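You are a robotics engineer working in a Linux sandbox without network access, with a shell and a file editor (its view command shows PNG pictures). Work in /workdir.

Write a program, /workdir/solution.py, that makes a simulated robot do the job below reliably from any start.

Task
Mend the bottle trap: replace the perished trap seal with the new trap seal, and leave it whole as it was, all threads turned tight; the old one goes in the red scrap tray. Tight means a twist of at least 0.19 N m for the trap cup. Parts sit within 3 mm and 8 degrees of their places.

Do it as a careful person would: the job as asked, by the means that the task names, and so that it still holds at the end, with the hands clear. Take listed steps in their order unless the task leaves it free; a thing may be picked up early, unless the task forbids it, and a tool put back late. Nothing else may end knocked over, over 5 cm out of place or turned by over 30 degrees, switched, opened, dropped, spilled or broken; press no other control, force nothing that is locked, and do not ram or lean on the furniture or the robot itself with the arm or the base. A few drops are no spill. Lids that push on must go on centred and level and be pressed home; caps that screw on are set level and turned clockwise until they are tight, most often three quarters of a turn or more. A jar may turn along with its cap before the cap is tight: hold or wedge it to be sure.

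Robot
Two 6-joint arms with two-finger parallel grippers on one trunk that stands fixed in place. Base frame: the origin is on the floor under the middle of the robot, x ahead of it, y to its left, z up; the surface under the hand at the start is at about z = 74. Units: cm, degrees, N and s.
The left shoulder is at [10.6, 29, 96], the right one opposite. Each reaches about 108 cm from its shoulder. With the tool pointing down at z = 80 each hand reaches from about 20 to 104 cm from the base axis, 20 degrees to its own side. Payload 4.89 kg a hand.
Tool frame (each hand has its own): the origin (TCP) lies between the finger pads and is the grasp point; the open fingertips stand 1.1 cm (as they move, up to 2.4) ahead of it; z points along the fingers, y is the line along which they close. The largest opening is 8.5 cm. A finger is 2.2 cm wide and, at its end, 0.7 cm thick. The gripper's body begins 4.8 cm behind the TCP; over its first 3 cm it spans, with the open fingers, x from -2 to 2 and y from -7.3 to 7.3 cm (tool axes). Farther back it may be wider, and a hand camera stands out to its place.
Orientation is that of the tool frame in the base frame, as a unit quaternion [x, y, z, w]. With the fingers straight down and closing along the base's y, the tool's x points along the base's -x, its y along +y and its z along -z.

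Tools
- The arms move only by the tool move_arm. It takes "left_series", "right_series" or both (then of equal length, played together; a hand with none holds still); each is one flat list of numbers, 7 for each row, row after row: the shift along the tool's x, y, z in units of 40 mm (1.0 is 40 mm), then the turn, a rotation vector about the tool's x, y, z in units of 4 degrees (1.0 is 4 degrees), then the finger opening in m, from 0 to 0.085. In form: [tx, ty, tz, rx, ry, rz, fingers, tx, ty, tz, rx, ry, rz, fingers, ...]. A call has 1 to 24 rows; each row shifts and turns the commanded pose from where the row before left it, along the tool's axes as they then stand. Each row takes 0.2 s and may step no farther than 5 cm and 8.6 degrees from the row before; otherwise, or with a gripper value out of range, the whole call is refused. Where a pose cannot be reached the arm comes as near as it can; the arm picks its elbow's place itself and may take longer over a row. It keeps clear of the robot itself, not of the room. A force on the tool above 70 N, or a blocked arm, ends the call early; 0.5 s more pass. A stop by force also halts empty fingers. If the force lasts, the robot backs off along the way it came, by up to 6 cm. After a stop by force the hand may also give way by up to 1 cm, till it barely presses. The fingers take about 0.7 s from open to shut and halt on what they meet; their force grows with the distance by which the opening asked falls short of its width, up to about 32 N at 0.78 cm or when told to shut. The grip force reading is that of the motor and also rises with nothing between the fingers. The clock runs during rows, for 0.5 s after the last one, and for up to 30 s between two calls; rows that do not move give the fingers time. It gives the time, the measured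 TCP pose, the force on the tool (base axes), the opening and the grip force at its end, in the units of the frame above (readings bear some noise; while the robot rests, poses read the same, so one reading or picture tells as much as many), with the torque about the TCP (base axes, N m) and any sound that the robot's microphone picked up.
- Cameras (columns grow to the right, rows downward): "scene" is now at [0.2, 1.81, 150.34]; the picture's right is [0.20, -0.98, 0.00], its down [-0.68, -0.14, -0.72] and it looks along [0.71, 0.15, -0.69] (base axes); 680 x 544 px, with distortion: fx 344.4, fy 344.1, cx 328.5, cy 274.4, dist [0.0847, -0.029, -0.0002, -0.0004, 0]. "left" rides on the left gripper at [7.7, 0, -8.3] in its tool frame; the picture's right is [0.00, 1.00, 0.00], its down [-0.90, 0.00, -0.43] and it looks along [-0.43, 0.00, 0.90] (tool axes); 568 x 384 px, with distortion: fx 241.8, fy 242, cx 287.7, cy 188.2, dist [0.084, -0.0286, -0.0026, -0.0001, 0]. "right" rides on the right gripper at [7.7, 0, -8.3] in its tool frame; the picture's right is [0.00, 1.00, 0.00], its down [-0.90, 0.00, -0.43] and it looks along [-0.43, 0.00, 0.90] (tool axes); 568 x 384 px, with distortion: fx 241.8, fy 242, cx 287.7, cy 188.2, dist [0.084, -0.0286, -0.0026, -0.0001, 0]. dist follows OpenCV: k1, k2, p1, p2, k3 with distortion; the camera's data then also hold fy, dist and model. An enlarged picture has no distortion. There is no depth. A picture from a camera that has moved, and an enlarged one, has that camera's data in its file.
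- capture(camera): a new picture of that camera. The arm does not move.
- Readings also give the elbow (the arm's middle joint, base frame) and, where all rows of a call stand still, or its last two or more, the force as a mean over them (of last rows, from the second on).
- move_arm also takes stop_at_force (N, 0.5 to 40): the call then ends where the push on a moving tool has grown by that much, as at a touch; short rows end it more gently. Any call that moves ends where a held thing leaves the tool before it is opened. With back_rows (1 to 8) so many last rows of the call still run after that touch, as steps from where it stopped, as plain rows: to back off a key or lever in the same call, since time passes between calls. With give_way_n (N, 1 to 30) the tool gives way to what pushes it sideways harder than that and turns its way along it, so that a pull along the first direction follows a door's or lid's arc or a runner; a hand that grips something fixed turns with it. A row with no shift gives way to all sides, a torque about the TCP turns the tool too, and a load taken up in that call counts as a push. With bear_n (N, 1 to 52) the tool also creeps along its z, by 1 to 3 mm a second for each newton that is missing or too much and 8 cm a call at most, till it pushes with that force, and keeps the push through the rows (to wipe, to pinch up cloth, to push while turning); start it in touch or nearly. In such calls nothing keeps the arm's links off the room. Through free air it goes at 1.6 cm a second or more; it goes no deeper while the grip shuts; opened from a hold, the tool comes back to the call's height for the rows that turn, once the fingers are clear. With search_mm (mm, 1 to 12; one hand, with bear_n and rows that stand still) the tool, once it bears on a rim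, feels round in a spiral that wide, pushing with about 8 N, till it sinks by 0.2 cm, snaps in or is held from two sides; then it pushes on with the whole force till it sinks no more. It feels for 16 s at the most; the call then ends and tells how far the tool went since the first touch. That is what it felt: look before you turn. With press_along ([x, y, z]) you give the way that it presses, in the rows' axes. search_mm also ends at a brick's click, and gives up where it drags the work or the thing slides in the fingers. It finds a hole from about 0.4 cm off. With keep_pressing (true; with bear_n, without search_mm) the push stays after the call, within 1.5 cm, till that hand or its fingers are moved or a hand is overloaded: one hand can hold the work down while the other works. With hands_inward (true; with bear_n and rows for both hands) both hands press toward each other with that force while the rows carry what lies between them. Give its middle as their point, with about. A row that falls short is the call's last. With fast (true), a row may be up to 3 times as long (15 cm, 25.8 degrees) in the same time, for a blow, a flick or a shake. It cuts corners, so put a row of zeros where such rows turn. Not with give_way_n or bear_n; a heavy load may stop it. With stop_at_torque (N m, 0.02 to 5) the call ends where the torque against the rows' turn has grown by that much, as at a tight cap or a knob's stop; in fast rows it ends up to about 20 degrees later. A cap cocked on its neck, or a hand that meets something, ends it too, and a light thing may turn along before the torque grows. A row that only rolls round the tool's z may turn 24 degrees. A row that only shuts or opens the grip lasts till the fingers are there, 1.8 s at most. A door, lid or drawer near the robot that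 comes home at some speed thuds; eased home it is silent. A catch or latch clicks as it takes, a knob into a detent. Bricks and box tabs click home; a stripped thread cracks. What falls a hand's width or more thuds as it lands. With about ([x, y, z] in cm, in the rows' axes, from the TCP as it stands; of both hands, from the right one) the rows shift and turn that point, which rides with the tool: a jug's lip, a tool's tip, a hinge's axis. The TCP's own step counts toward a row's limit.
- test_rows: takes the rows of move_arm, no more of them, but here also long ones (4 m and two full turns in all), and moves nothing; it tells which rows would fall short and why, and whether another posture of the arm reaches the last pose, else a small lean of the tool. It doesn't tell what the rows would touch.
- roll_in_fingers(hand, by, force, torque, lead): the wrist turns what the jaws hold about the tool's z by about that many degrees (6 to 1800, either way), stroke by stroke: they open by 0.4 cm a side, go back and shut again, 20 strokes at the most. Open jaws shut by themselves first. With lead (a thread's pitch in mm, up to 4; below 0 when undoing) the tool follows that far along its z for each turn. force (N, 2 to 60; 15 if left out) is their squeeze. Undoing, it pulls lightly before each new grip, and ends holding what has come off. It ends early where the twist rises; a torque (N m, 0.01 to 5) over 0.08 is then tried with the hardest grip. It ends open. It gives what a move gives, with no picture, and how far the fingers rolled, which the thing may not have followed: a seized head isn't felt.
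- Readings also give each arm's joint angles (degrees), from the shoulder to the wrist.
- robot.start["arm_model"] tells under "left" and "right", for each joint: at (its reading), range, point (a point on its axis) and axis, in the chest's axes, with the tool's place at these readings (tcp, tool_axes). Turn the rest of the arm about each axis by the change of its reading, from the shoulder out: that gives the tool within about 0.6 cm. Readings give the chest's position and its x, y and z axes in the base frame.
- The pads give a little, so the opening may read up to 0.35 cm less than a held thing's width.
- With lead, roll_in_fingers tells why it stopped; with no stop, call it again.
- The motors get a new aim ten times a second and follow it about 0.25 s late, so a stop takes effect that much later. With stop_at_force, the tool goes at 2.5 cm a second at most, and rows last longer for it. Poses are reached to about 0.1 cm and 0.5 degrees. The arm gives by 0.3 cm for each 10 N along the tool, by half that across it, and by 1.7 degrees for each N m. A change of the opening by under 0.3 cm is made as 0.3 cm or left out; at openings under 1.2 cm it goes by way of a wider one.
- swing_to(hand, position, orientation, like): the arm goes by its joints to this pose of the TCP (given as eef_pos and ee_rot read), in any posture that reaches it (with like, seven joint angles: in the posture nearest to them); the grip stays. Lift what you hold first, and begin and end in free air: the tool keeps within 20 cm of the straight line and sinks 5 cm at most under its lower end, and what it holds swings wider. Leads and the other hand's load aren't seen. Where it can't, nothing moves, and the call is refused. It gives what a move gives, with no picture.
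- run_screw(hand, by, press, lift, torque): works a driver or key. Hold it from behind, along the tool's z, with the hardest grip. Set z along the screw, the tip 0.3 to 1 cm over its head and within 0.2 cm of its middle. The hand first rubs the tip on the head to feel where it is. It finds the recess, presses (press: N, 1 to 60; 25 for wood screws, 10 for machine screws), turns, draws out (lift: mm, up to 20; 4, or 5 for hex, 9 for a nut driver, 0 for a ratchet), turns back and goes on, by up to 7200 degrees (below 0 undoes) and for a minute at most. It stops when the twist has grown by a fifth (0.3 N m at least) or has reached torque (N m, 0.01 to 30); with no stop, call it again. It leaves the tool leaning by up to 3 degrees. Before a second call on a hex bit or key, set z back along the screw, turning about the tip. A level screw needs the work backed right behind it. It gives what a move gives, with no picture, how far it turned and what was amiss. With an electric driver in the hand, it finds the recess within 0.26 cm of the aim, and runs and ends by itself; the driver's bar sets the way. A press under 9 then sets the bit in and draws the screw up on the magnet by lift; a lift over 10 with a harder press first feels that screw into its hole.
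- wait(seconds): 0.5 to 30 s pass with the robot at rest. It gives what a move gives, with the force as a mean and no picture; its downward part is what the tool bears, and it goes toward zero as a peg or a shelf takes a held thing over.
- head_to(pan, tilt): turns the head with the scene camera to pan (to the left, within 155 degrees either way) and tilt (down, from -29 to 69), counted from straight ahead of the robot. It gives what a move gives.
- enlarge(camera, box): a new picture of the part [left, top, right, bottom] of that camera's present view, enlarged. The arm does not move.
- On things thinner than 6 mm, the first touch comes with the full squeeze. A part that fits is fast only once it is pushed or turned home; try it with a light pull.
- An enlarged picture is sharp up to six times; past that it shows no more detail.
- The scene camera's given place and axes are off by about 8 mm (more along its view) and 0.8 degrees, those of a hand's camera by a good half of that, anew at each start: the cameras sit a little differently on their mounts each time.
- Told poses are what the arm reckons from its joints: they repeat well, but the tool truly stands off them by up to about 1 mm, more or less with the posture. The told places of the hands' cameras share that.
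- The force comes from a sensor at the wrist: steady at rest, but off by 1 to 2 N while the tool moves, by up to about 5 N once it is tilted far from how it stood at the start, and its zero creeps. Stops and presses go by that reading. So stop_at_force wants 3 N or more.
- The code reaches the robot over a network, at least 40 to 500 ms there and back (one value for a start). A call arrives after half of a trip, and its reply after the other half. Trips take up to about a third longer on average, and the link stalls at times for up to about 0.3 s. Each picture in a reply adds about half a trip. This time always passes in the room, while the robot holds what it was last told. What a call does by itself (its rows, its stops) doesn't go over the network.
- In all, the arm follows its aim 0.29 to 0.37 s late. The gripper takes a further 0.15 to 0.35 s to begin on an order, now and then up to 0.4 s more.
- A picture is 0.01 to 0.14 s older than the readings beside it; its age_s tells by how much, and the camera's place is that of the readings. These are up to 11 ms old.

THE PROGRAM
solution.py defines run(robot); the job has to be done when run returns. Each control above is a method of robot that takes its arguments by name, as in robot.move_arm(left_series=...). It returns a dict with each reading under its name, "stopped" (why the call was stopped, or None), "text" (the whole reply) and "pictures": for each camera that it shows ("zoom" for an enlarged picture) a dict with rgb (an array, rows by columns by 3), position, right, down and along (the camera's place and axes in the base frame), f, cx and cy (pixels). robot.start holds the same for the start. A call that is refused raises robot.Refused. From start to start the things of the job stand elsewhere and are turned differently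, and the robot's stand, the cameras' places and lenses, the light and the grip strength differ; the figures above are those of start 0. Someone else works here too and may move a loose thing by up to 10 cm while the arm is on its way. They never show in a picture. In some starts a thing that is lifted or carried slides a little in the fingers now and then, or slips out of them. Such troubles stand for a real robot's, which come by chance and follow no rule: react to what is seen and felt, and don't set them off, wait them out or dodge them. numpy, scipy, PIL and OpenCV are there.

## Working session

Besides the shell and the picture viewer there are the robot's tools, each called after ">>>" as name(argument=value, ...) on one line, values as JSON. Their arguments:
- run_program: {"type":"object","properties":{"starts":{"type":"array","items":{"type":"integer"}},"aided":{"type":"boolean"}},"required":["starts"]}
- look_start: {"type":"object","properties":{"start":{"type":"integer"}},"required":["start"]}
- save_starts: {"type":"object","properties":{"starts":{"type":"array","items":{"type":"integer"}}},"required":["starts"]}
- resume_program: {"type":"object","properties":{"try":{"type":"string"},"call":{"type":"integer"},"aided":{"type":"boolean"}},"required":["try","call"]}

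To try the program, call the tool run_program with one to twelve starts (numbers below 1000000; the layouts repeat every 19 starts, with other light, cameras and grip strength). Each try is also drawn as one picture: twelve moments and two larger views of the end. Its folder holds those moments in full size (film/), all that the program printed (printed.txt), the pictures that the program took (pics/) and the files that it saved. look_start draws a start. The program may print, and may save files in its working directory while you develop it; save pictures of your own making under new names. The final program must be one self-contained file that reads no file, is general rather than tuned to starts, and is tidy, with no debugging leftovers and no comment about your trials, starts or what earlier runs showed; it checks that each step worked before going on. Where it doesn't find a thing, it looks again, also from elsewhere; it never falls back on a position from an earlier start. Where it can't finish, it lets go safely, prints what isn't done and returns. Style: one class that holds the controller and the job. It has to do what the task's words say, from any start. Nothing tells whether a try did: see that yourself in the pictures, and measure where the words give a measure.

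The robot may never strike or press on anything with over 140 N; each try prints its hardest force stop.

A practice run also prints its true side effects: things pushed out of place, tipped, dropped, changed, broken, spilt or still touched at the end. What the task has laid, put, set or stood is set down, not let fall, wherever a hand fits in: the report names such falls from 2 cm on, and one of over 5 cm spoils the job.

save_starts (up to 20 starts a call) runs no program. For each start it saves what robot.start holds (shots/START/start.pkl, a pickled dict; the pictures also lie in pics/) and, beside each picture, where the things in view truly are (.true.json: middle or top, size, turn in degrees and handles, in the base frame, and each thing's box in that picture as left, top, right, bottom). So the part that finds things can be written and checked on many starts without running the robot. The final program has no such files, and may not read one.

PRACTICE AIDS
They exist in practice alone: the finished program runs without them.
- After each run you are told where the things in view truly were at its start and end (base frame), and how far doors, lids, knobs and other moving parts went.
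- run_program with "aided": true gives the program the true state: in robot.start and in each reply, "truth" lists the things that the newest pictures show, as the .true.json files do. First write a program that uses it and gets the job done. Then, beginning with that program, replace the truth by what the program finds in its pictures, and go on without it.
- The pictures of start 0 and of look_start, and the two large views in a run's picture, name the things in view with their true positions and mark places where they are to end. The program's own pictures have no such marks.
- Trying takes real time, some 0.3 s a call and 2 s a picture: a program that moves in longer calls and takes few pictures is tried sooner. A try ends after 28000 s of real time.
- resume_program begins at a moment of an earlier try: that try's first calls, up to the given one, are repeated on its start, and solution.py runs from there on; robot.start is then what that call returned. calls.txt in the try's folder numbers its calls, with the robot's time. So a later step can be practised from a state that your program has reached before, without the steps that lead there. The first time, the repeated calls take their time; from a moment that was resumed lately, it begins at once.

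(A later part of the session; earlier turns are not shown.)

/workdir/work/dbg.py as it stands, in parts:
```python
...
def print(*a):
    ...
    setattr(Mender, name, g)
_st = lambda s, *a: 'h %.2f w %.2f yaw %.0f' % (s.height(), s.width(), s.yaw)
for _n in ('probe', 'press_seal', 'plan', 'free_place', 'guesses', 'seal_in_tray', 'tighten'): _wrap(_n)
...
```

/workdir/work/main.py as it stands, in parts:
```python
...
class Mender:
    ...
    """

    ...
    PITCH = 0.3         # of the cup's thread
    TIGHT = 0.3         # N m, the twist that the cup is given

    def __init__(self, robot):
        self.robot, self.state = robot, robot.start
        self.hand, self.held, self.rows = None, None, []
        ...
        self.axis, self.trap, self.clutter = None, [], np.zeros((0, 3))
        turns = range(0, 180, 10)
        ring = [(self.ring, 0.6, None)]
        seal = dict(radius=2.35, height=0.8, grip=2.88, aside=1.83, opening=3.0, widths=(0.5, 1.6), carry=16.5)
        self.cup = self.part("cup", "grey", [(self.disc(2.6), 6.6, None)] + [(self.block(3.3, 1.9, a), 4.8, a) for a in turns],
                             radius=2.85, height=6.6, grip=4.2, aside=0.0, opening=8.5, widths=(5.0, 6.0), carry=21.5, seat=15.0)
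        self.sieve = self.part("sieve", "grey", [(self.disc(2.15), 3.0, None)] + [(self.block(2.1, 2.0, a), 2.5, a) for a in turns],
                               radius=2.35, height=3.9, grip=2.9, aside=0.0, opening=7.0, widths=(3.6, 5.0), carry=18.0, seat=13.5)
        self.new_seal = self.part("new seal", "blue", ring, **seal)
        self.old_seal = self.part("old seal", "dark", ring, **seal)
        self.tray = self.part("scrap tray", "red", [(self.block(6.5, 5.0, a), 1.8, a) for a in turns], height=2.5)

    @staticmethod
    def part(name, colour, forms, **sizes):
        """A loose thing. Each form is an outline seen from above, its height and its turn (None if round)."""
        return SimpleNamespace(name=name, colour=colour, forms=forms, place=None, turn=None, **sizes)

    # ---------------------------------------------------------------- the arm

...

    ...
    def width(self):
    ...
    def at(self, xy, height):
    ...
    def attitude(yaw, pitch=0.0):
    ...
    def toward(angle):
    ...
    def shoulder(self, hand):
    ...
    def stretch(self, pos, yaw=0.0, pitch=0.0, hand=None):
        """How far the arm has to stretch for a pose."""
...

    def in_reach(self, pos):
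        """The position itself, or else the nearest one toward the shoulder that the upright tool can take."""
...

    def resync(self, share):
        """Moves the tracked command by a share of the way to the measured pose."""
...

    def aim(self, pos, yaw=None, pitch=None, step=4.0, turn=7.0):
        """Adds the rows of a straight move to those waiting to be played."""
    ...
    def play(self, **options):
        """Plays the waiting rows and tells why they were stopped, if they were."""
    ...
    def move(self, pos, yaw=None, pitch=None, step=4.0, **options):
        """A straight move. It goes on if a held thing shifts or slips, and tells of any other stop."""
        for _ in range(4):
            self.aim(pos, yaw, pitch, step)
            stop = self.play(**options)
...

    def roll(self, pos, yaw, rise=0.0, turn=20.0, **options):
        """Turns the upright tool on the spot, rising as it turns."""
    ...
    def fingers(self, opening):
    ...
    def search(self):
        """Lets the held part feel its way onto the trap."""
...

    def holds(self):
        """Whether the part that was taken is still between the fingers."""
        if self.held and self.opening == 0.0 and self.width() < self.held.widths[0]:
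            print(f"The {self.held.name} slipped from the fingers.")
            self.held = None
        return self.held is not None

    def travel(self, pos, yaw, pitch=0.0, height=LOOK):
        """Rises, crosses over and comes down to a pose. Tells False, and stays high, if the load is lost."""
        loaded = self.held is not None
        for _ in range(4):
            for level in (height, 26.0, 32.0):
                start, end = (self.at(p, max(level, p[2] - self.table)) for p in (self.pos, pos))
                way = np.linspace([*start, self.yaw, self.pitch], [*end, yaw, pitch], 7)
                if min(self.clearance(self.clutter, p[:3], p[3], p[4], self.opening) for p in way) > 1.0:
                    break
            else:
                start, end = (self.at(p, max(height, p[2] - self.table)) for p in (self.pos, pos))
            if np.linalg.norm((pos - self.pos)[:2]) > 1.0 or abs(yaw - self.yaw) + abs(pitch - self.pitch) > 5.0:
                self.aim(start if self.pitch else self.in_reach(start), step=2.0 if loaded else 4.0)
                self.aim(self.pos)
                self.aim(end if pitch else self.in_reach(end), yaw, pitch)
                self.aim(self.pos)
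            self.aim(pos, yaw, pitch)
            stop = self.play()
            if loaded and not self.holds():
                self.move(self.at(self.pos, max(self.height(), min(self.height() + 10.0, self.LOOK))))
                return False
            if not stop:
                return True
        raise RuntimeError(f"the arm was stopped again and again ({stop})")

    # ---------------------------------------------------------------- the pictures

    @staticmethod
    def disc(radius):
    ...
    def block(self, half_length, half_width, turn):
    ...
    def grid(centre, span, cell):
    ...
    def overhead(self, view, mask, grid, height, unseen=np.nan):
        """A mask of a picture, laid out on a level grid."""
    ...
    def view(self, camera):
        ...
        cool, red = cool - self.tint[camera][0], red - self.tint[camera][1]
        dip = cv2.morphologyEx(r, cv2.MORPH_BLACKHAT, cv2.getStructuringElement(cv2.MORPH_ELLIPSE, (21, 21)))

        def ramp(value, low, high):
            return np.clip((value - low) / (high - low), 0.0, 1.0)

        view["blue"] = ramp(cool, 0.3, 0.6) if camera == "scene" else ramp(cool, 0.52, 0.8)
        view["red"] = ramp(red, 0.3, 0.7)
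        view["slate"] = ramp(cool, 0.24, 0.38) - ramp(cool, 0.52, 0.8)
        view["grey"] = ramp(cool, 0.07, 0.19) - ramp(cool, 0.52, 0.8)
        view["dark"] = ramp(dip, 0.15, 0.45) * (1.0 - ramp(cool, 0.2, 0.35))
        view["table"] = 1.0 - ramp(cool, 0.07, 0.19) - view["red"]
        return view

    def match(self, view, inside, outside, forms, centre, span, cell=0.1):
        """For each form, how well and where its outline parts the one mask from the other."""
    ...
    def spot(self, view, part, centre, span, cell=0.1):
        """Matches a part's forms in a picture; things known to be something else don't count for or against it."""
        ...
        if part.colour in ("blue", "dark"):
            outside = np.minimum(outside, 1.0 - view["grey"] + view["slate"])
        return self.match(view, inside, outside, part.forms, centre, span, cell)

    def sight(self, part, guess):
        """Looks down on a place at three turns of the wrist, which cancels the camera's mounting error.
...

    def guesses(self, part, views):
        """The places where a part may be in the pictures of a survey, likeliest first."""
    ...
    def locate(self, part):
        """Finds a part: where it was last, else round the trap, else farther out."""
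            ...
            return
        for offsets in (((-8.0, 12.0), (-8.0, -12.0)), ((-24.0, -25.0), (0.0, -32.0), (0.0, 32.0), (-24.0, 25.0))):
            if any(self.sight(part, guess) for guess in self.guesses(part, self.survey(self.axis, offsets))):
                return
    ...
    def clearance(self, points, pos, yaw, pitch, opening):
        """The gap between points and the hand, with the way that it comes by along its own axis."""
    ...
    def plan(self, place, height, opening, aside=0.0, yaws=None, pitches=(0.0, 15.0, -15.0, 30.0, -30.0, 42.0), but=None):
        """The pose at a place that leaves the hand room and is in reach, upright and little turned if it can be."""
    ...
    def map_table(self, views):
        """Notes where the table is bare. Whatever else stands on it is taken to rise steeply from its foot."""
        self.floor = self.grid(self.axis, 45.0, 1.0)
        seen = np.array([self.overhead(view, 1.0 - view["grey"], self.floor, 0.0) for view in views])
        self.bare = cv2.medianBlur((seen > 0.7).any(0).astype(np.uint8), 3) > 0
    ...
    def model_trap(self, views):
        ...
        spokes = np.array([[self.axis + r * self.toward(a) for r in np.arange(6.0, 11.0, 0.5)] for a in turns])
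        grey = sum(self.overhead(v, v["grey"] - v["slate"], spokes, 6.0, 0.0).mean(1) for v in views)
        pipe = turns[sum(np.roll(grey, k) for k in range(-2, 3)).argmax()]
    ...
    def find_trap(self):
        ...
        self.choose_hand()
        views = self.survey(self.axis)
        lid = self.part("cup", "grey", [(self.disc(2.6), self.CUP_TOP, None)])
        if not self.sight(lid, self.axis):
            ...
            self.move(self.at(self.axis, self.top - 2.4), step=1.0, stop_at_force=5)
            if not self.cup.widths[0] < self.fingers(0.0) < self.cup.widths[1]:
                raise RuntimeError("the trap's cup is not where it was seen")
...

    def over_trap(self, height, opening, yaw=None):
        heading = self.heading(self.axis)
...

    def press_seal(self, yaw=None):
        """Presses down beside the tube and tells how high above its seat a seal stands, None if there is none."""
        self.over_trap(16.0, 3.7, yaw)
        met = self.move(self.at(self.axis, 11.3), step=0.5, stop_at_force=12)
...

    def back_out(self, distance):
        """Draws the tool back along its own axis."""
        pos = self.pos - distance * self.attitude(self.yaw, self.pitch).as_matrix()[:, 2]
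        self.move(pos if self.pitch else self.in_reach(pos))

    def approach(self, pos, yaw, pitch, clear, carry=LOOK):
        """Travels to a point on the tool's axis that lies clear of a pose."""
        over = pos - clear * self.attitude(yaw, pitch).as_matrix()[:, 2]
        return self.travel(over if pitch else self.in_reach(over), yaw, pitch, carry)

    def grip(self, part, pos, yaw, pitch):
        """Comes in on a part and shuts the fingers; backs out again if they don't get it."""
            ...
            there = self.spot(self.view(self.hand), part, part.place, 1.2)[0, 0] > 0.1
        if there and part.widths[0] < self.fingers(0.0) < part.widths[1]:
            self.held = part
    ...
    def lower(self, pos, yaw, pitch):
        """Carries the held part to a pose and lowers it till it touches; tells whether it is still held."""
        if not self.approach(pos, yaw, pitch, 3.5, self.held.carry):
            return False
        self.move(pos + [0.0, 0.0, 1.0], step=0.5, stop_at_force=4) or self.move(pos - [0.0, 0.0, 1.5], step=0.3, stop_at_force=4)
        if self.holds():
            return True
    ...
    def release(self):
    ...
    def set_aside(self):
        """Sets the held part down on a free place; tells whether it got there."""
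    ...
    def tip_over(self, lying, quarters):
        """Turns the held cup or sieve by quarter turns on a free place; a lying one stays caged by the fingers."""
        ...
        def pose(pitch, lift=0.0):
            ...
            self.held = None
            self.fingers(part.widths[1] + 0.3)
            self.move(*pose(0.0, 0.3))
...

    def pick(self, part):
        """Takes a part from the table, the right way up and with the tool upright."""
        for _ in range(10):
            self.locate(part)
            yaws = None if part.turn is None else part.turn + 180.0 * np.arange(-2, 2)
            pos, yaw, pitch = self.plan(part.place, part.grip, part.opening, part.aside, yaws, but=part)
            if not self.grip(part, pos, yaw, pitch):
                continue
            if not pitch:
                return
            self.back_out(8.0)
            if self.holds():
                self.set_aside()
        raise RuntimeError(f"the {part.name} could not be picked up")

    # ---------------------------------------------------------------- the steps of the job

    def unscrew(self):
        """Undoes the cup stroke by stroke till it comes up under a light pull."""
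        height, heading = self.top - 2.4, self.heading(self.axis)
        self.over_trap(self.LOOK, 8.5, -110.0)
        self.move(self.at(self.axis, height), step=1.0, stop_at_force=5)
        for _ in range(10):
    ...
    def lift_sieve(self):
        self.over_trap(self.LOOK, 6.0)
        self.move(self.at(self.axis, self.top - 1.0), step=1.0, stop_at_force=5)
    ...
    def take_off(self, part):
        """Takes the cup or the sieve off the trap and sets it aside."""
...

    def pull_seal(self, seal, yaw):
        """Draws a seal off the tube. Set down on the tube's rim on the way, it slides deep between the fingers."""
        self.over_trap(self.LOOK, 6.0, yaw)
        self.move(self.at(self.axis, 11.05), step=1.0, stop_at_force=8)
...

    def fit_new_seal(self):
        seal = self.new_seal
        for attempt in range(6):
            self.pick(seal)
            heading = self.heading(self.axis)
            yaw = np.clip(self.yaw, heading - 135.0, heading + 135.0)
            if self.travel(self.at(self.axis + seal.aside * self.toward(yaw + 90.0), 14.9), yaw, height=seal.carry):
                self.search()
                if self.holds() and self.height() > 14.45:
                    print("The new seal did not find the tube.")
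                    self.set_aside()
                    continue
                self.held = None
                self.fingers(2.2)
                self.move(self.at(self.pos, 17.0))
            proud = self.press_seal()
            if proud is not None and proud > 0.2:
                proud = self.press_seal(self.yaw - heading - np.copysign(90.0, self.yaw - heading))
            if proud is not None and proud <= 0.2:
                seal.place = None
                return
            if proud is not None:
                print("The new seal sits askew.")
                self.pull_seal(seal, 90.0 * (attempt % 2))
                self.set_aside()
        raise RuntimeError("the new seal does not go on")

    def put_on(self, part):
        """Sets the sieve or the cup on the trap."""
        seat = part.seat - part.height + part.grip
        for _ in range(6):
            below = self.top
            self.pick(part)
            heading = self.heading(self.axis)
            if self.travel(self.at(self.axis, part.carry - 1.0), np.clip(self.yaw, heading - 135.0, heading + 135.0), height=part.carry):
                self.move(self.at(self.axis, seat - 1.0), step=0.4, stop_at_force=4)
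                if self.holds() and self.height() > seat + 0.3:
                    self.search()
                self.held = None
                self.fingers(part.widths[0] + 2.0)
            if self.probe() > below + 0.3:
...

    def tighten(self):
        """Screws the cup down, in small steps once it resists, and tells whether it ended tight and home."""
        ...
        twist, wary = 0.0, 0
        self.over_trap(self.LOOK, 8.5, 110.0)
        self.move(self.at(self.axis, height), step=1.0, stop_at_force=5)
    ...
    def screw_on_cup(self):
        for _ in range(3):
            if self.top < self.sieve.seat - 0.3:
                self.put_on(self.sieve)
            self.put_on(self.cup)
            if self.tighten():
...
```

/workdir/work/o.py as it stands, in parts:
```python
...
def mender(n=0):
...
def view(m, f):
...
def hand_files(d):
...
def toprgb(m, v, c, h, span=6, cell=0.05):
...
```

View /workdir/work/t.png

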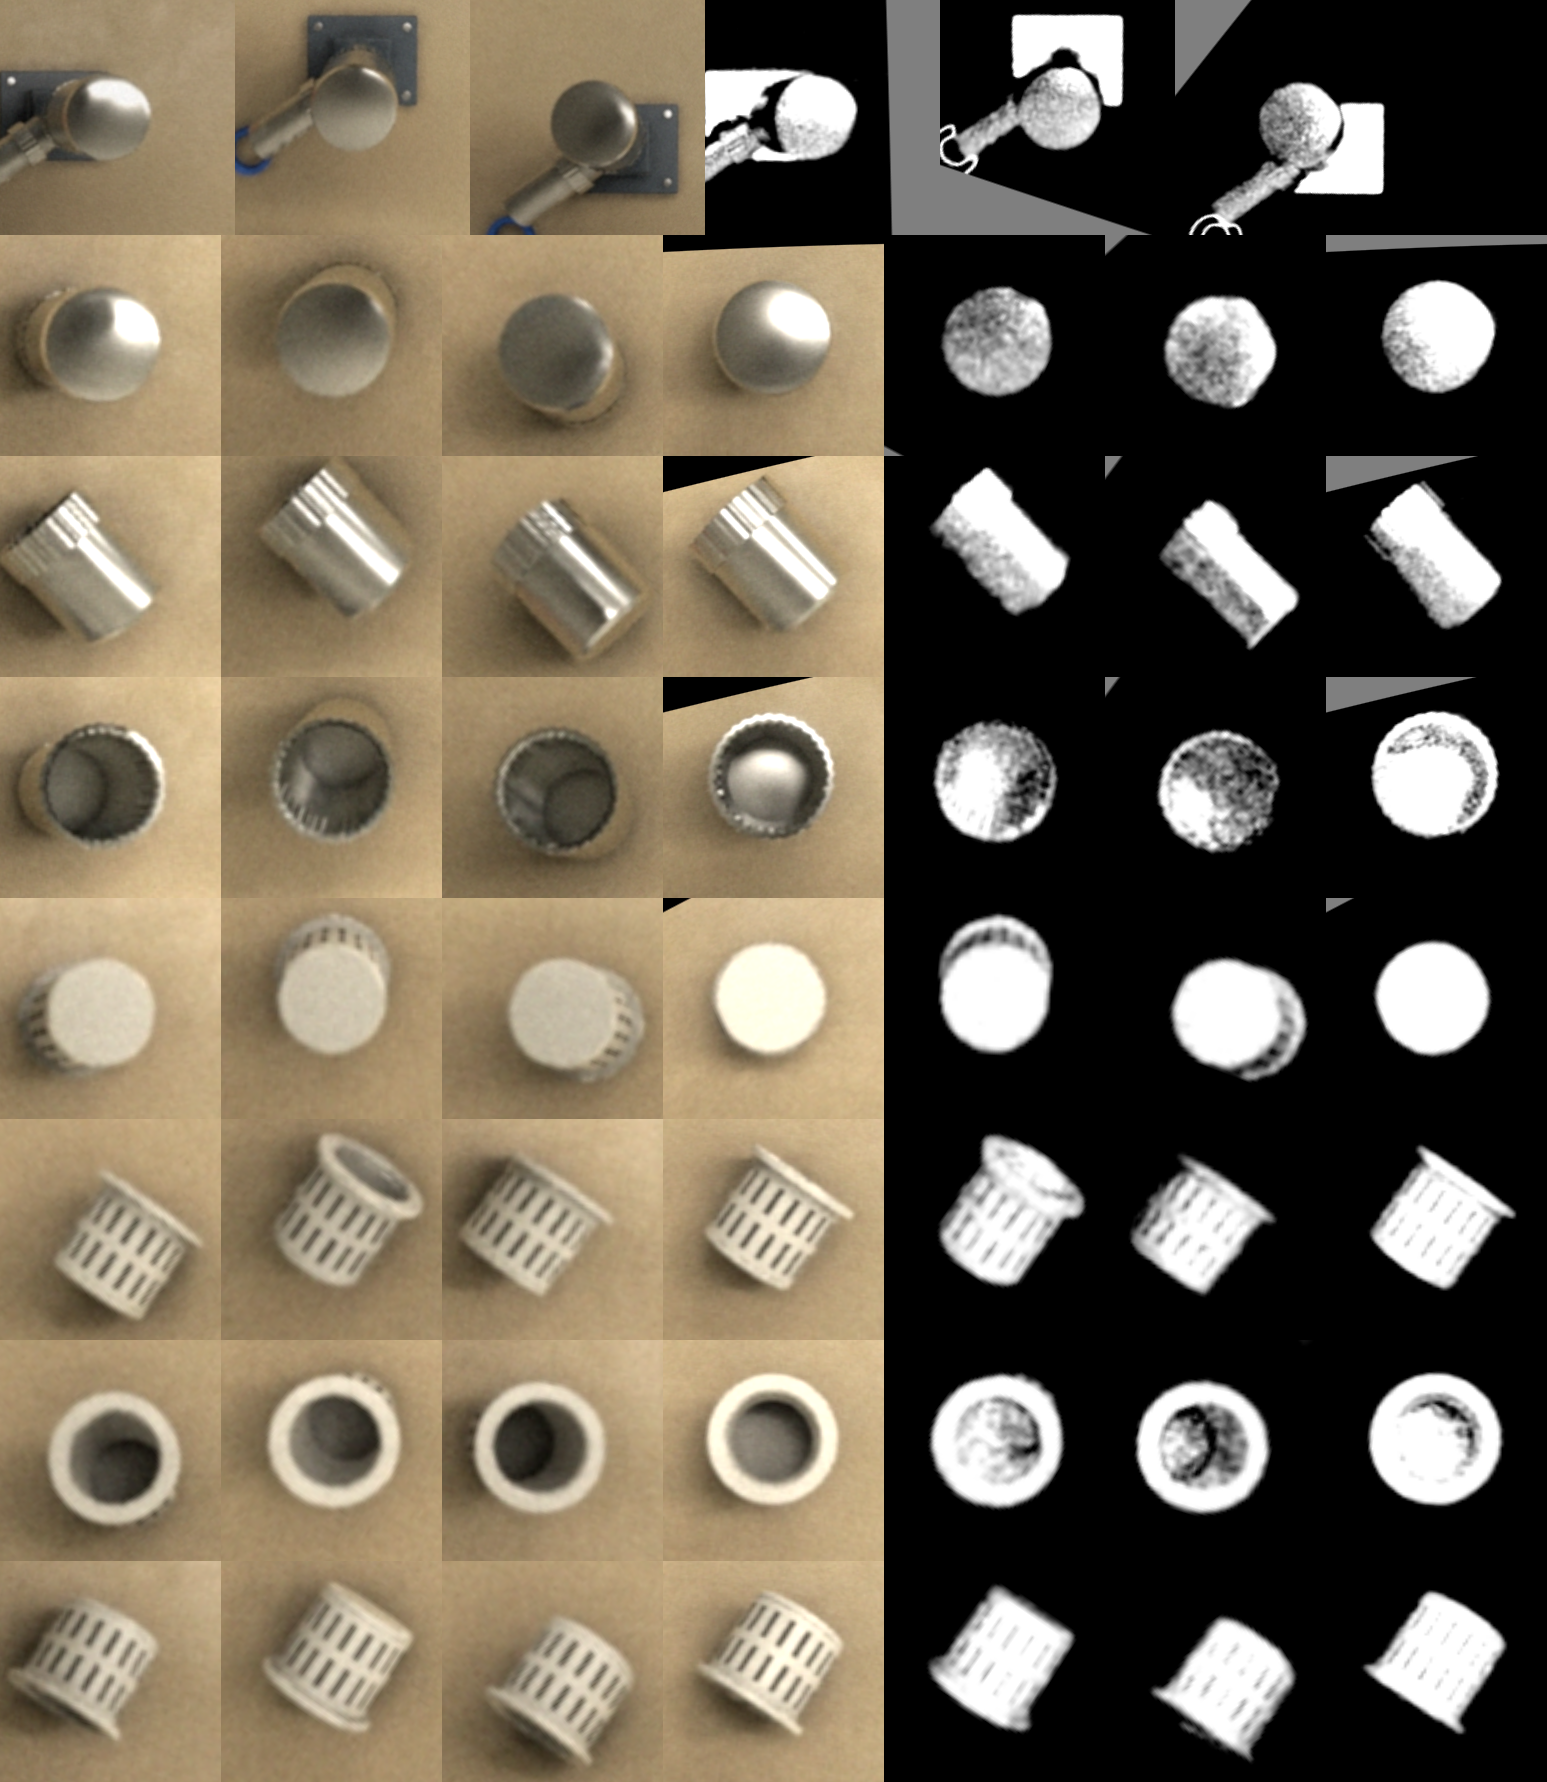

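```bash
cd /workdir/work; python - <<'EOF'
s=open('main.py').read()
old=s[s.index('        view["blue"] = ramp'):s.index('        return view\n')]
new='''        view["light"] = g - np.median(g)
        view["red"] = ramp(red, 0.3, 0.7)
        view["blue"] = ramp(cool, 0.3, 0.6) if camera == "scene" else ramp(cool, 0.52, 0.8)
        view["slate"] = ramp(cool, 0.24, 0.38) - ramp(cool, 0.52, 0.8)
        view["grey"] = ramp(cool, 0.06, 0.15) * (1.0 - ramp(cool, 0.25, 0.33) * ramp(-view["light"], -0.2, 0.0))
        view["dark"] = ramp(dip, 0.15, 0.45) * (1.0 - ramp(cool, 0.2, 0.35))
        view["table"] = 1.0 - ramp(cool, 0.07, 0.19) - view["red"]
'''
s=s.replace(old,new)
s=s.replace('np.minimum(outside, 1.0 - view["grey"] + view["slate"])','np.minimum(outside, 1.0 - view["grey"] * (view["light"] > 0.0))')
s=s.replace('self.overhead(view, 1.0 - view["grey"], self.floor, 0.0)','self.overhead(view, view["table"] + view["red"] + view["blue"], self.floor, 0.0)')
s=s.replace('v["grey"] - v["slate"], spokes','v["grey"], spokes')
open('main.py','w').write(s)
EOF
cat > w5.py <<'EOF'
from o import *
for d,n,C,P in (('044_start5',5,(63.5,10),[(48.4,4.4),(48.5,15.4),(48.5,15.4),(49,14.9),(48.6,15.5),(66.2,25.6),(48.2,-2.5),(48,-2.7),(48,-3),(48.1,-2.9)]),
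              ('044_start13',13,(73.5,5),[(58.4,10.5),(50,-3.5),(59,-21.2),(58.5,-21.2),(58.8,-21.4),(58.5,-21)])):
    m=mender(n); fs=hand_files('../runs/'+d); vs=[view(m,f) for f in fs]
    for r in (2.5,2.6):
        print('lid',r,[m.match(v,v['grey'],1-v['grey'],[(m.disc(r),14.03,None)],C,11)[0] for v in vs[6:9]])
    for k,p in enumerate(P):
        g=vs[10+5*k:13+5*k]; cup=k<(5 if n==5 else 1); part=m.cup if cup else m.sieve
        tot=0; en=0; sc=[]
        for v in g:
            f=m.spot(v,part,p,3); b=f[f[:,0].argmax()]; sc.append((f[0,0].round(2),f[1:,0].max().round(2)))
            if not cup: b=f[0]
            G=m.grid(b[1:],1.3,0.1); im=m.overhead(v,v['light'],G,part.height-0.5,0)
            gx,gy=np.gradient(im,0.1); J=(gx+1j*gy)**2; tot+=J.mean()/3; en+=np.abs(J).mean()/3
        print(k,part.name,'coh %.2f'%(abs(tot)/en),'amp %.2f'%np.sqrt(abs(tot)),'dir %.0f'%((np.degrees(np.angle(tot))/2+90)%180),np.array(sc).ravel())
m=mender(2); fs=hand_files('../runs/043_start2'); vs=[view(m,f) for f in fs]
v=vs[13]; save([[v['rgb'][:217]],[np.dstack([v['dark']*255]*3)],[np.dstack([v['red']*255]*3)],[vs[7]['rgb'][:217]],[np.dstack([vs[7]['grey']*255]*3)]])
EOF
python w5.py
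```

```text
lid 2.5 [array([ 0.83, 63.4 ,  9.6 ]), array([ 0.69, 63.  , 10.2 ]), array([ 0.61, 64.  , 10.7 ])]
lid 2.6 [array([ 0.78, 63.4 ,  9.6 ]), array([ 0.62, 63.  , 10.2 ]), array([ 0.64, 64.1 , 10.8 ])]
0 cup coh 0.31 amp 0.24 dir 171 [0.9  0.52 0.78 0.48 0.85 0.49]
1 cup coh 0.91 amp 0.95 dir 45 [0.46 0.91 0.46 0.9  0.39 0.81]
2 cup coh 0.25 amp 0.27 dir 162 [0.77 0.48 0.82 0.48 0.77 0.45]
3 cup coh 0.92 amp 1.06 dir 43 [0.5  0.86 0.5  0.88 0.39 0.77]
4 cup coh 0.45 amp 0.32 dir 1 [0.77 0.47 0.82 0.49 0.9  0.51]
5 sieve coh 0.53 amp 0.09 dir 139 [0.84 0.78 0.79 0.81 0.8  0.8 ]
6 sieve coh 0.56 amp 0.78 dir 142 [0.86 0.92 0.65 0.79 0.82 0.87]
7 sieve coh 0.06 amp 0.30 dir 115 [0.7  0.75 0.71 0.78 0.69 0.75]
8 sieve coh 0.73 amp 0.92 dir 145 [0.82 0.88 0.77 0.91 0.85 0.91]
9 sieve coh 0.21 amp 0.05 dir 72 [0.83 0.79 0.82 0.83 0.8  0.77]
lid 2.5 [array([ 0.6, 73.6,  4.7]), array([ 0.76, 73.7 ,  5.3 ]), array([ 0.73, 73.  ,  5.3 ])]
lid 2.6 [array([ 0.56, 73.6 ,  4.7 ]), array([ 0.72, 73.6 ,  5.3 ]), array([ 0.75, 73.1 ,  5.3 ])]
0 cup coh 0.46 amp 0.32 dir 65 [0.8  0.48 0.92 0.55 0.9  0.52]
1 sieve coh 0.37 amp 0.15 dir 171 [0.77 0.82 0.78 0.75 0.83 0.78]
2 sieve coh 0.74 amp 0.90 dir 67 [0.77 0.82 0.84 0.91 0.75 0.92]
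3 sieve coh 0.17 amp 0.46 dir 39 [0.65 0.75 0.69 0.78 0.68 0.77]
4 sieve coh 0.72 amp 0.92 dir 37 [0.81 0.85 0.8  0.93 0.72 0.85]
5 sieve coh 0.14 amp 0.04 dir 129 [0.76 0.82 0.77 0.77 0.86 0.84]
```

View /workdir/work/t.png

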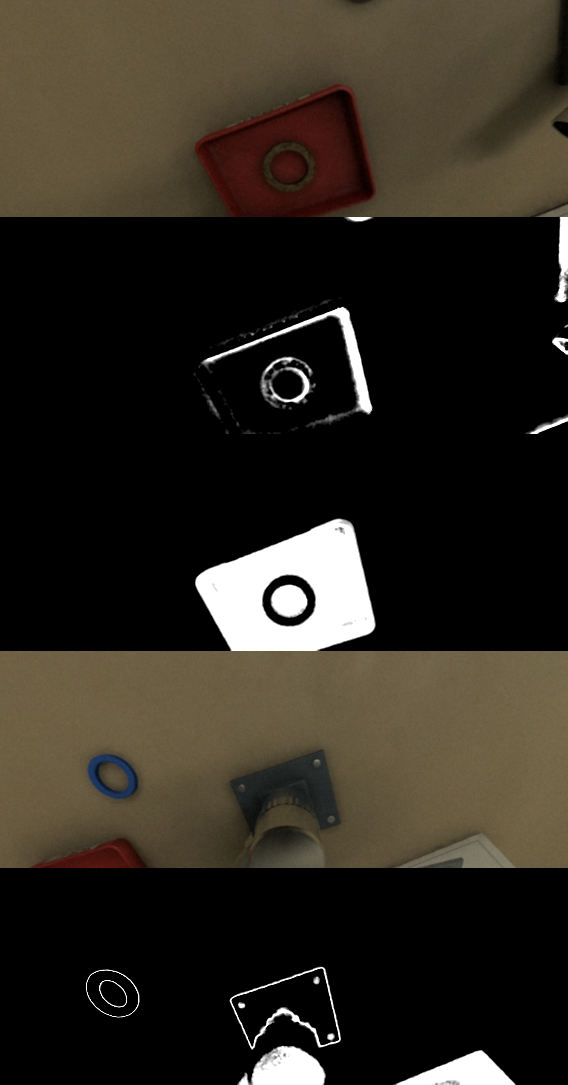

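```bash
cd /workdir/work; python - <<'EOF'
s=open('main.py').read()
def sub(a,b,new):
    global s
    i=s.index(a); j=s.index(b,i); s=s[:i]+new+s[j:]
def rep(a,b):
    global s
    assert s.count(a)==1,(a,s.count(a)); s=s.replace(a,b)
sub('        turns = range(0, 180, 10)','    @staticmethod\n    def part(','''        turns = range(0, 180, 10)
        seal = dict(forms=[(self.ring, 0.6, None)], sure=0.4, radius=2.35, height=0.8,
                    grip=2.88, aside=1.83, opening=3.0, widths=(0.5, 1.6, 1.6), carry=16.5)
        self.new_seal = self.part("new seal", "blue", **seal)
        self.old_seal = self.part("old seal", "dark", **seal)
        self.cup = self.part("cup", "grey", sure=0.62, radius=2.85, height=6.6, seat=15.0,
                             forms=[(self.disc(2.55), 6.6, None)] + [(self.block(3.3, 1.9, a), 4.8, a) for a in turns],
                             grip=4.2, aside=0.0, opening=8.5, widths=(5.0, 5.5, 6.0), carry=21.5)
        self.sieve = self.part("sieve", "grey", sure=0.58, radius=2.35, height=3.9, seat=13.5,
                               forms=[(self.disc(2.2), 3.0, None)],
                               grip=2.9, aside=0.0, opening=7.0, widths=(3.5, 4.2, 5.0), carry=18.0)
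        self.tray = self.part("scrap tray", "red", sure=0.5, height=2.5,
                              forms=[(self.block(6.5, 5.0, a), 1.8, a) for a in turns])

''')
sub('    def part(name','    # ------','''    def part(name, colour, **facts):
        """A loose thing.

        forms: its outlines from above, each with its height and its turn (None if round); sure: the
        least match that counts; grip, aside, opening: the tool's height, its offset and its opening to
        take the part from the table; widths: least width held, most when upright, most of all; carry:
        the tool's height that takes it over the trap; seat: its top when it is set on the trap.
        """
        return SimpleNamespace(name=name, colour=colour, place=None, turn=None, **facts)

''')
sub('    def in_reach(','    def resync(','''    def in_reach(self, pos, yaw=0.0, pitch=0.0):
        """The position itself, or else the nearest one toward the shoulder that the tool can take."""
        home = np.append(self.shoulder(self.hand)[:2], pos[2])
        while self.stretch(pos, yaw, pitch) > self.REACH:
            pos = pos + 0.01 * (home - pos)
        return pos

''')
sub('    def holds(','    # ------','''    def holds(self):
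        """Whether the part that was taken is still between the fingers."""
        if self.held and self.opening == 0.0 and self.width() < self.held.widths[0]:
            print(f"The {self.held.name} slipped from the fingers.")
            self.held.place, self.held = self.pos[:2], None
        return self.held is not None

    def headroom(self, way, least):
        """The lowest height, from the least up, at which the hand clears what stands along a way of (x, y, yaw, pitch)."""
        for level in (least, max(least, 26.0)):
            if all(self.clearance(self.clutter, self.at(pose, level), *pose[2:], self.opening) > 1.0 for pose in way):
                return level
        return 32.0

    def travel(self, pos, yaw, pitch=0.0, height=LOOK):
        """Rises, crosses over and comes down to a pose. Tells False, and stays high, if the load is lost."""
        loaded = self.held is not None
        for _ in range(4):
            if np.linalg.norm((pos - self.pos)[:2]) > 1.0 or abs(yaw - self.yaw) + abs(pitch - self.pitch) > 5.0:
                level = self.headroom(np.linspace([*self.pos[:2], self.yaw, self.pitch], [*pos[:2], yaw, pitch], 7), height)
                start, end = (self.at(p, max(level, p[2] - self.table)) for p in (self.pos, pos))
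                self.aim(self.in_reach(start, self.yaw, self.pitch), step=2.0 if loaded else 4.0)
                self.aim(self.pos)
                self.aim(self.in_reach(end, yaw, pitch), yaw, pitch)
                self.aim(self.pos)
            self.aim(self.in_reach(pos, yaw, pitch), yaw, pitch)
            stop = self.play()
            if loaded and not self.holds():
                self.move(self.in_reach(self.at(self.pos, 26.0), self.yaw, self.pitch))
                return False
            if not stop:
                return True
        raise RuntimeError(f"the arm was stopped again and again ({stop})")

''')
rep('''        dip = cv2.morphologyEx(r, cv2.MORPH_BLACKHAT, cv2.getStructuringElement(cv2.MORPH_ELLIPSE, (21, 21)))

        def ramp(value, low, high):
            return np.clip((value - low) / (high - low), 0.0, 1.0)
''','''
        def ramp(value, low, high):
            return np.clip((value - low) / (high - low), 0.0, 1.0)

        def dip(value):
            return cv2.morphologyEx(value, cv2.MORPH_BLACKHAT, cv2.getStructuringElement(cv2.MORPH_ELLIPSE, (23, 23)))
''')
rep('''ramp(dip, 0.15, 0.45) * (1.0 - ramp(cool, 0.2, 0.35))''','''np.maximum(ramp(dip(r), 0.15, 0.45), dip(view["red"])) * (1.0 - ramp(cool, 0.2, 0.35))''')
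sub('    def sight(','    def guesses(','''    def look_round(self, xy, least, spread):
        """Three pictures from over a place, at yaws spread about the middle of the wrist's range."""
        yaws = self.heading(xy) + np.array([-spread, 0.0, spread])
        yaws = yaws if self.yaw < yaws[1] else yaws[::-1]
        level = self.headroom([(*xy, yaw, 0.0) for yaw in np.linspace(yaws[0], yaws[2], 7)], least)
        self.travel(self.at(xy, level), yaws[0], height=least)
        pos, views = self.in_reach(self.at(xy, level)), []
        for yaw in yaws:
            self.roll(pos, yaw)
            views.append(dict(self.view(self.hand), yaw=yaw))
        return views

    def slots(self, views, places):
        """The way that the sieve's slots run, if they face up: then it lies on its side."""
        slopes = [np.gradient(self.overhead(view, view["light"], self.grid(place, 1.3, 0.1), 3.4, 0.0), 0.1)
                  for view, place in zip(views, places)]
        grain = np.array([(x + 1j * y) ** 2 for x, y in slopes])
        lined = abs(grain.mean()) ** 1.5 > 0.2 * abs(grain).mean()
        return np.degrees(np.angle(grain.mean())) / 2.0 + 90.0 if lined else None

    def sight(self, part, guess):
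        """Looks for a part near a place and notes where it is. Turning the wrist cancels the camera's mounting error."""
        for _ in range(3):
            views = self.look_round(guess, max(self.LOOK, part.forms[0][1] + 12.0), 110.0)
            found = np.array([self.spot(view, part, guess, 11.0) for view in views])
            form = found[..., 0].clip(0.3).sum(0).argmax()
            scores, places = found[:, form, 0], found[:, form, 1:]
            if scores.max() < part.sure:
                return False
            good = (scores > 0.6 * scores.max()) & (np.linalg.norm(places - places[scores.argmax()], axis=1) < 3.0)
            views = [view for view, use in zip(views, good) if use]
            terms = [np.hstack([np.eye(2), self.attitude(view["yaw"]).as_matrix()[:2, :2]]) for view in views]
            terms.append(np.hstack([np.zeros((2, 2)), 0.15 * np.eye(2)]))
            solved = np.linalg.lstsq(np.vstack(terms), np.append(places[good], 0.15 * self.bias), rcond=None)[0]
            shift, guess = np.linalg.norm(solved[:2] - guess), solved[:2]
            if shift < 2.5:
                break
        if good.all():
            self.bias = solved[2:]
        part.place, part.turn = guess, self.slots(views, places[good]) if part is self.sieve else part.forms[form][2]
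        return True

    def survey(self, offsets=NEAR):
        """Pictures of the table from high above, taken at places round the trap."""
        return [view for offset in offsets for view in self.look_round(self.axis + offset, 31.0, 70.0)]

''')
rep('''    TIGHT = 0.3         # N m, the twist that the cup is given
''','''    TIGHT = 0.3         # N m, the twist that the cup is given
    NEAR = ((-8.0, 12.0), (-8.0, -12.0))
    FAR = ((-24.0, -25.0), (0.0, -32.0), (0.0, 32.0), (-24.0, 25.0))
''')
rep('''        for offsets in (((-8.0, 12.0), (-8.0, -12.0)), ((-24.0, -25.0), (0.0, -32.0), (0.0, 32.0), (-24.0, 25.0))):
            if any(self.sight(part, guess) for guess in self.guesses(part, self.survey(self.axis, offsets))):''','''        for offsets in (self.NEAR, self.FAR):
            if any(self.sight(part, guess) for guess in self.guesses(part, self.survey(offsets))):''')
rep('self.survey(self.axis)','self.survey()')
rep('lid = self.part("cup", "grey", [(self.disc(2.6), self.CUP_TOP, None)])','lid = self.part("cup", "grey", sure=0.5, forms=[(self.disc(2.55), self.CUP_TOP, None)])')
rep('self.cup.widths[0] < self.fingers(0.0) < self.cup.widths[1]','self.cup.widths[0] < self.fingers(0.0) < self.cup.widths[2]')
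sub('    def over_trap(','    def press_seal(','''    def over_trap(self, opening, turn=None):
        """Brings the open hand over the trap, at a given turn from the middle of the wrist's range or much as it is."""
        heading, height = self.heading(self.axis), np.clip(self.height(), self.LOOK, 26.0)
        yaw = np.clip(self.yaw, heading - 120.0, heading + 120.0) if turn is None else heading + turn
        self.travel(self.at(self.axis, height), yaw, height=height)
        self.fingers(opening)

    def probe(self):
        """Feels how high the trap stands, which tells what is on it."""
        self.over_trap(2.0)
        if not self.move(self.at(self.axis, self.TUBE_TOP + self.TIPS - 1.0), step=0.4, stop_at_force=3):
            raise RuntimeError("the trap is not where it was found")
        self.top = self.height() - self.TIPS
        self.move(self.at(self.axis, max(self.LOOK, self.top + 4.5)))
        return self.top

''')
rep('def press_seal(self, yaw=None):','def press_seal(self, turn=None):')
rep('self.over_trap(16.0, 3.7, yaw)','self.over_trap(3.7, turn)')
sub('    def back_out(','    def grip(','''    def back_out(self, distance):
        """Draws the tool back along its own axis."""
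        pos = self.pos - distance * self.attitude(self.yaw, self.pitch).as_matrix()[:, 2]
        self.move(self.in_reach(pos, self.yaw, self.pitch))

    def approach(self, pos, yaw, pitch, clear, height=LOOK):
        """Travels to a point on the tool's axis that lies clear of a pose."""
        return self.travel(pos - clear * self.attitude(yaw, pitch).as_matrix()[:, 2], yaw, pitch, height)

''')
rep('part.widths[0] < self.fingers(0.0) < part.widths[1]:','part.widths[0] < self.fingers(0.0) < part.widths[2]:')
rep('''        self.move(pos + [0.0, 0.0, 1.0], step=0.5, stop_at_force=4) or self.move(pos - [0.0, 0.0, 1.5], step=0.3, stop_at_force=4)
''','''        self.move(pos + [0.0, 0.0, 2.5], step=0.5, stop_at_force=4)
        self.move(pos - [0.0, 0.0, 1.5], step=0.35, stop_at_force=4)
''')
rep('''        if not self.approach(pos, yaw, pitch, 3.5, self.held.carry):
            return False
        self.move(pos + [0.0, 0.0, 2.5], step=0.5, stop_at_force=4)
''','''        if not self.travel(pos + [0.0, 0.0, 3.5], yaw, pitch, self.held.carry):
            return False
''')
rep('self.fingers(part.widths[1] + 0.3)','self.fingers(part.widths[2] + 0.3)')
sub('    def pick(','    # ------','''    def pick(self, part):
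        """Takes a part from the table, the right way up and with the tool upright."""
        missed = 0
        for _ in range(12):
            part.place = None if missed % 3 == 2 else part.place
            self.locate(part)
            lying = part.turn is not None
            yaws = part.turn + 180.0 * np.arange(-2, 2) if lying else None
            if not self.grip(part, *self.plan(part.place, part.grip, part.opening, part.aside, yaws, but=part)):
                missed += 1
            elif self.pitch:
                self.back_out(8.0)
                if self.holds():
                    self.set_aside()
            elif lying or self.width() > part.widths[1]:
                print(f"The {part.name} is not the right way up.")
                self.tip_over(lying, 1 if lying else 2)
            else:
                return
        raise RuntimeError(f"the {part.name} could not be picked up")

''')
rep('self.over_trap(self.LOOK, 8.5, -110.0)','self.over_trap(8.5, -110.0)')
rep('self.over_trap(self.LOOK, 8.5, 110.0)','self.over_trap(8.5, 110.0)')
rep('self.over_trap(self.LOOK, 6.0)','self.over_trap(6.0)')
rep('self.over_trap(self.LOOK, 6.0, yaw)','self.over_trap(6.0, turn)')
rep('def pull_seal(self, seal, yaw):','def pull_seal(self, seal, turn):')
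sub('        for _ in range(4):\n            loosen()','    def pull_seal(','''        parked = False
        for _ in range(5):
            if self.top < below + 0.3:
                if not parked:
                    self.locate(part)
                return
            part.place = None
            loosen()
            parked = self.holds() and self.set_aside()
            self.probe()
        raise RuntimeError(f"the {part.name} does not come off")

''')
sub('    def fit_new_seal(','    def tighten(','''    def fit_new_seal(self):
        """Hangs the new seal over the tube by its wall, lets it slide down and presses it home."""
        seal, heading = self.new_seal, self.heading(self.axis)
        for attempt in range(6):
            self.pick(seal)
            yaw = np.clip(self.yaw, heading - 135.0, heading + 135.0)
            if self.travel(self.at(self.axis + seal.aside * self.toward(yaw + 90.0), 14.9), yaw, height=seal.carry):
                self.search()
            placed = self.holds()
            if placed and self.height() > 14.45:
                print("The new seal did not find the tube.")
                self.set_aside()
                continue
            self.held = None
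            self.fingers(2.2)
            proud = self.press_seal()
            if proud is not None and proud > 0.2:
                proud = self.press_seal(self.yaw - heading - np.copysign(90.0, self.yaw - heading))
            if proud is not None:
                seal.place = None
                if placed and proud <= 0.2:
                    return
                print("The new seal has to be set on again.")
                self.pull_seal(seal, 90.0 * (attempt % 2))
                self.set_aside()
        raise RuntimeError("the new seal does not go on")

    def put_on(self, part):
        """Sets the sieve on the trap, or the cup over the sieve."""
        seat, heading = part.seat - part.height + part.grip, self.heading(self.axis)
        for _ in range(6):
            if part is self.cup and self.top < self.sieve.seat - 0.3:
                self.put_on(self.sieve)
            below = self.top
            self.pick(part)
            yaw = np.clip(self.yaw, heading - 135.0, heading + 135.0)
            if self.travel(self.at(self.axis, part.carry - 1.0), yaw, height=part.carry):
                self.move(self.at(self.axis, seat - 1.0), step=0.4, stop_at_force=4)
                if self.holds() and self.height() > seat + 0.3:
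                    self.search()
            placed = self.holds()
            if placed:
                self.release()
            if self.probe() > below + 0.3:
                part.place = None
                if self.top < part.seat + 0.25 and (placed or part is self.cup):
                    return
                print(f"The {part.name} has to be set on again.")
                self.take_off(part)
        raise RuntimeError(f"the {part.name} does not go on")

''')
rep('''            if self.top < self.sieve.seat - 0.3:
                self.put_on(self.sieve)
            self.put_on(self.cup)''','''            self.put_on(self.cup)''')
open('main.py','w').write(s)
EOF
sed -i "s/_st = lambda s, \*a: 'h %.2f w %.2f yaw %.0f' % (s.height(), s.width(), s.yaw)/_st = lambda s, *a: 'h %.2f w %.2f ff %.1f yaw %.0f' % (s.height(), s.width(), s.reading('finger_force'), s.yaw)/" dbg.py
cat > w6.py <<'EOF'
from o import *
for d,n,C in (('044_start5',5,(63.5,10)),('044_start13',13,(73.5,5)),('043_start2',2,(63.5,10))):
    m=mender(n); fs=hand_files('../runs/'+d); vs=[view(m,f) for f in fs[:9]]; m.axis=np.array(C)
    turns=np.arange(0,360,2.5)
    spokes=np.array([[m.axis+r*m.toward(a) for r in np.arange(7,11,0.5)] for a in turns])
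    for h in (5.1,6,6.8):
        g=np.array([m.overhead(v,v['grey'],spokes,h,np.nan).mean(1) for v in vs])
        out=[]
        for G in (np.nansum(g[:6],0),np.nanmedian(g,0),np.nansum(g[6:],0),np.nanmin(g,0)):
            G=np.nan_to_num(G); out.append(turns[sum(np.roll(G,k) for k in range(-4,5)).argmax()]-360)
        print(d,h,out)
    m.map_table(vs[:6])
    H=np.zeros((91,91)); ij=np.round(m.clutter[:,:2]-m.axis+45).astype(int); H[ij[:,0],ij[:,1]]=m.clutter[:,2]-74+3
    im=np.dstack([H*8, m.bare*120, H*0])[::-1,::-1]; 
    globals().setdefault('ims',[]).append(cv2.resize(im.astype(np.float32),None,fx=5,fy=5,interpolation=cv2.INTER_NEAREST))
save([ims])
EOF
python w6.py 2>&1 | grep -v Warn
```

```text
044_start5 5.1 [np.float64(-55.0), np.float64(-55.0), np.float64(-55.0), np.float64(-57.5)]
044_start5 6 [np.float64(-57.5), np.float64(-57.5), np.float64(-55.0), np.float64(-60.0)]
044_start5 6.8 [np.float64(-60.0), np.float64(-57.5), np.float64(-55.0), np.float64(-60.0)]
044_start13 5.1 [np.float64(-47.5), np.float64(-50.0), np.float64(-52.5), np.float64(-55.0)]
044_start13 6 [np.float64(-52.5), np.float64(-55.0), np.float64(-52.5), np.float64(-55.0)]
044_start13 6.8 [np.float64(-55.0), np.float64(-55.0), np.float64(-52.5), np.float64(-57.5)]
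043_start2 5.1 [np.float64(-50.0), np.float64(-52.5), np.float64(-52.5), np.float64(-52.5)]
043_start2 6 [np.float64(-55.0), np.float64(-52.5), np.float64(-52.5), np.float64(-55.0)]
043_start2 6.8 [np.float64(-57.5), np.float64(-55.0), np.float64(-52.5), np.float64(-57.5)]
```

View /workdir/work/t.png

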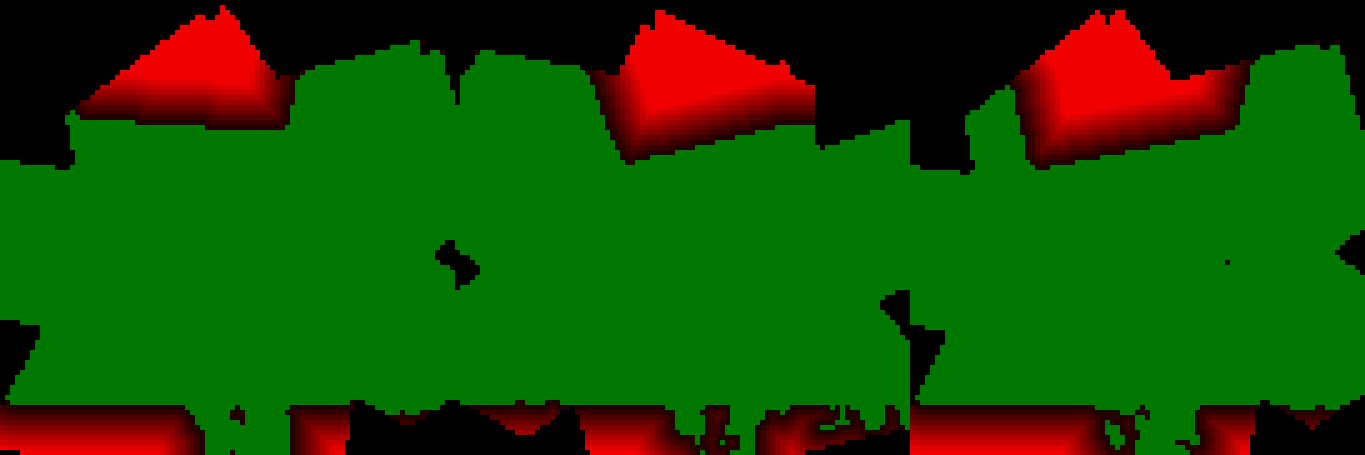

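```bash
cd /workdir/work; cat > w7.py <<'EOF'
from o import *
rows=[]
for d,n,C in (('044_start5',5,(63.5,10)),('044_start13',13,(73.5,5)),('043_start2',2,(63.5,10))):
    m=mender(n); fs=hand_files('../runs/'+d); vs=[view(m,f) for f in fs[:9]]; m.axis=np.array(C)
    r=[]
    for v in [vs[k] for k in (1,4,6,7,8)]:
        im=toprgb(m,v,m.axis+[3,-4],5.1,10,0.06)*1.4
        for a,col in ((-48,(0,255,0)),(-55,(255,0,0))):
            for q in np.arange(0,12.1,1):
                p=(q*m.toward(a)-[3,-4]+10)/0.06; cv2.circle(im,(int(p[1]),int(p[0])),2,col,-1)
        r.append(im)
    rows.append(r)
save(rows)
EOF
python w7.py 2>&1 | grep -v Warn
```

```text
(no output)
```

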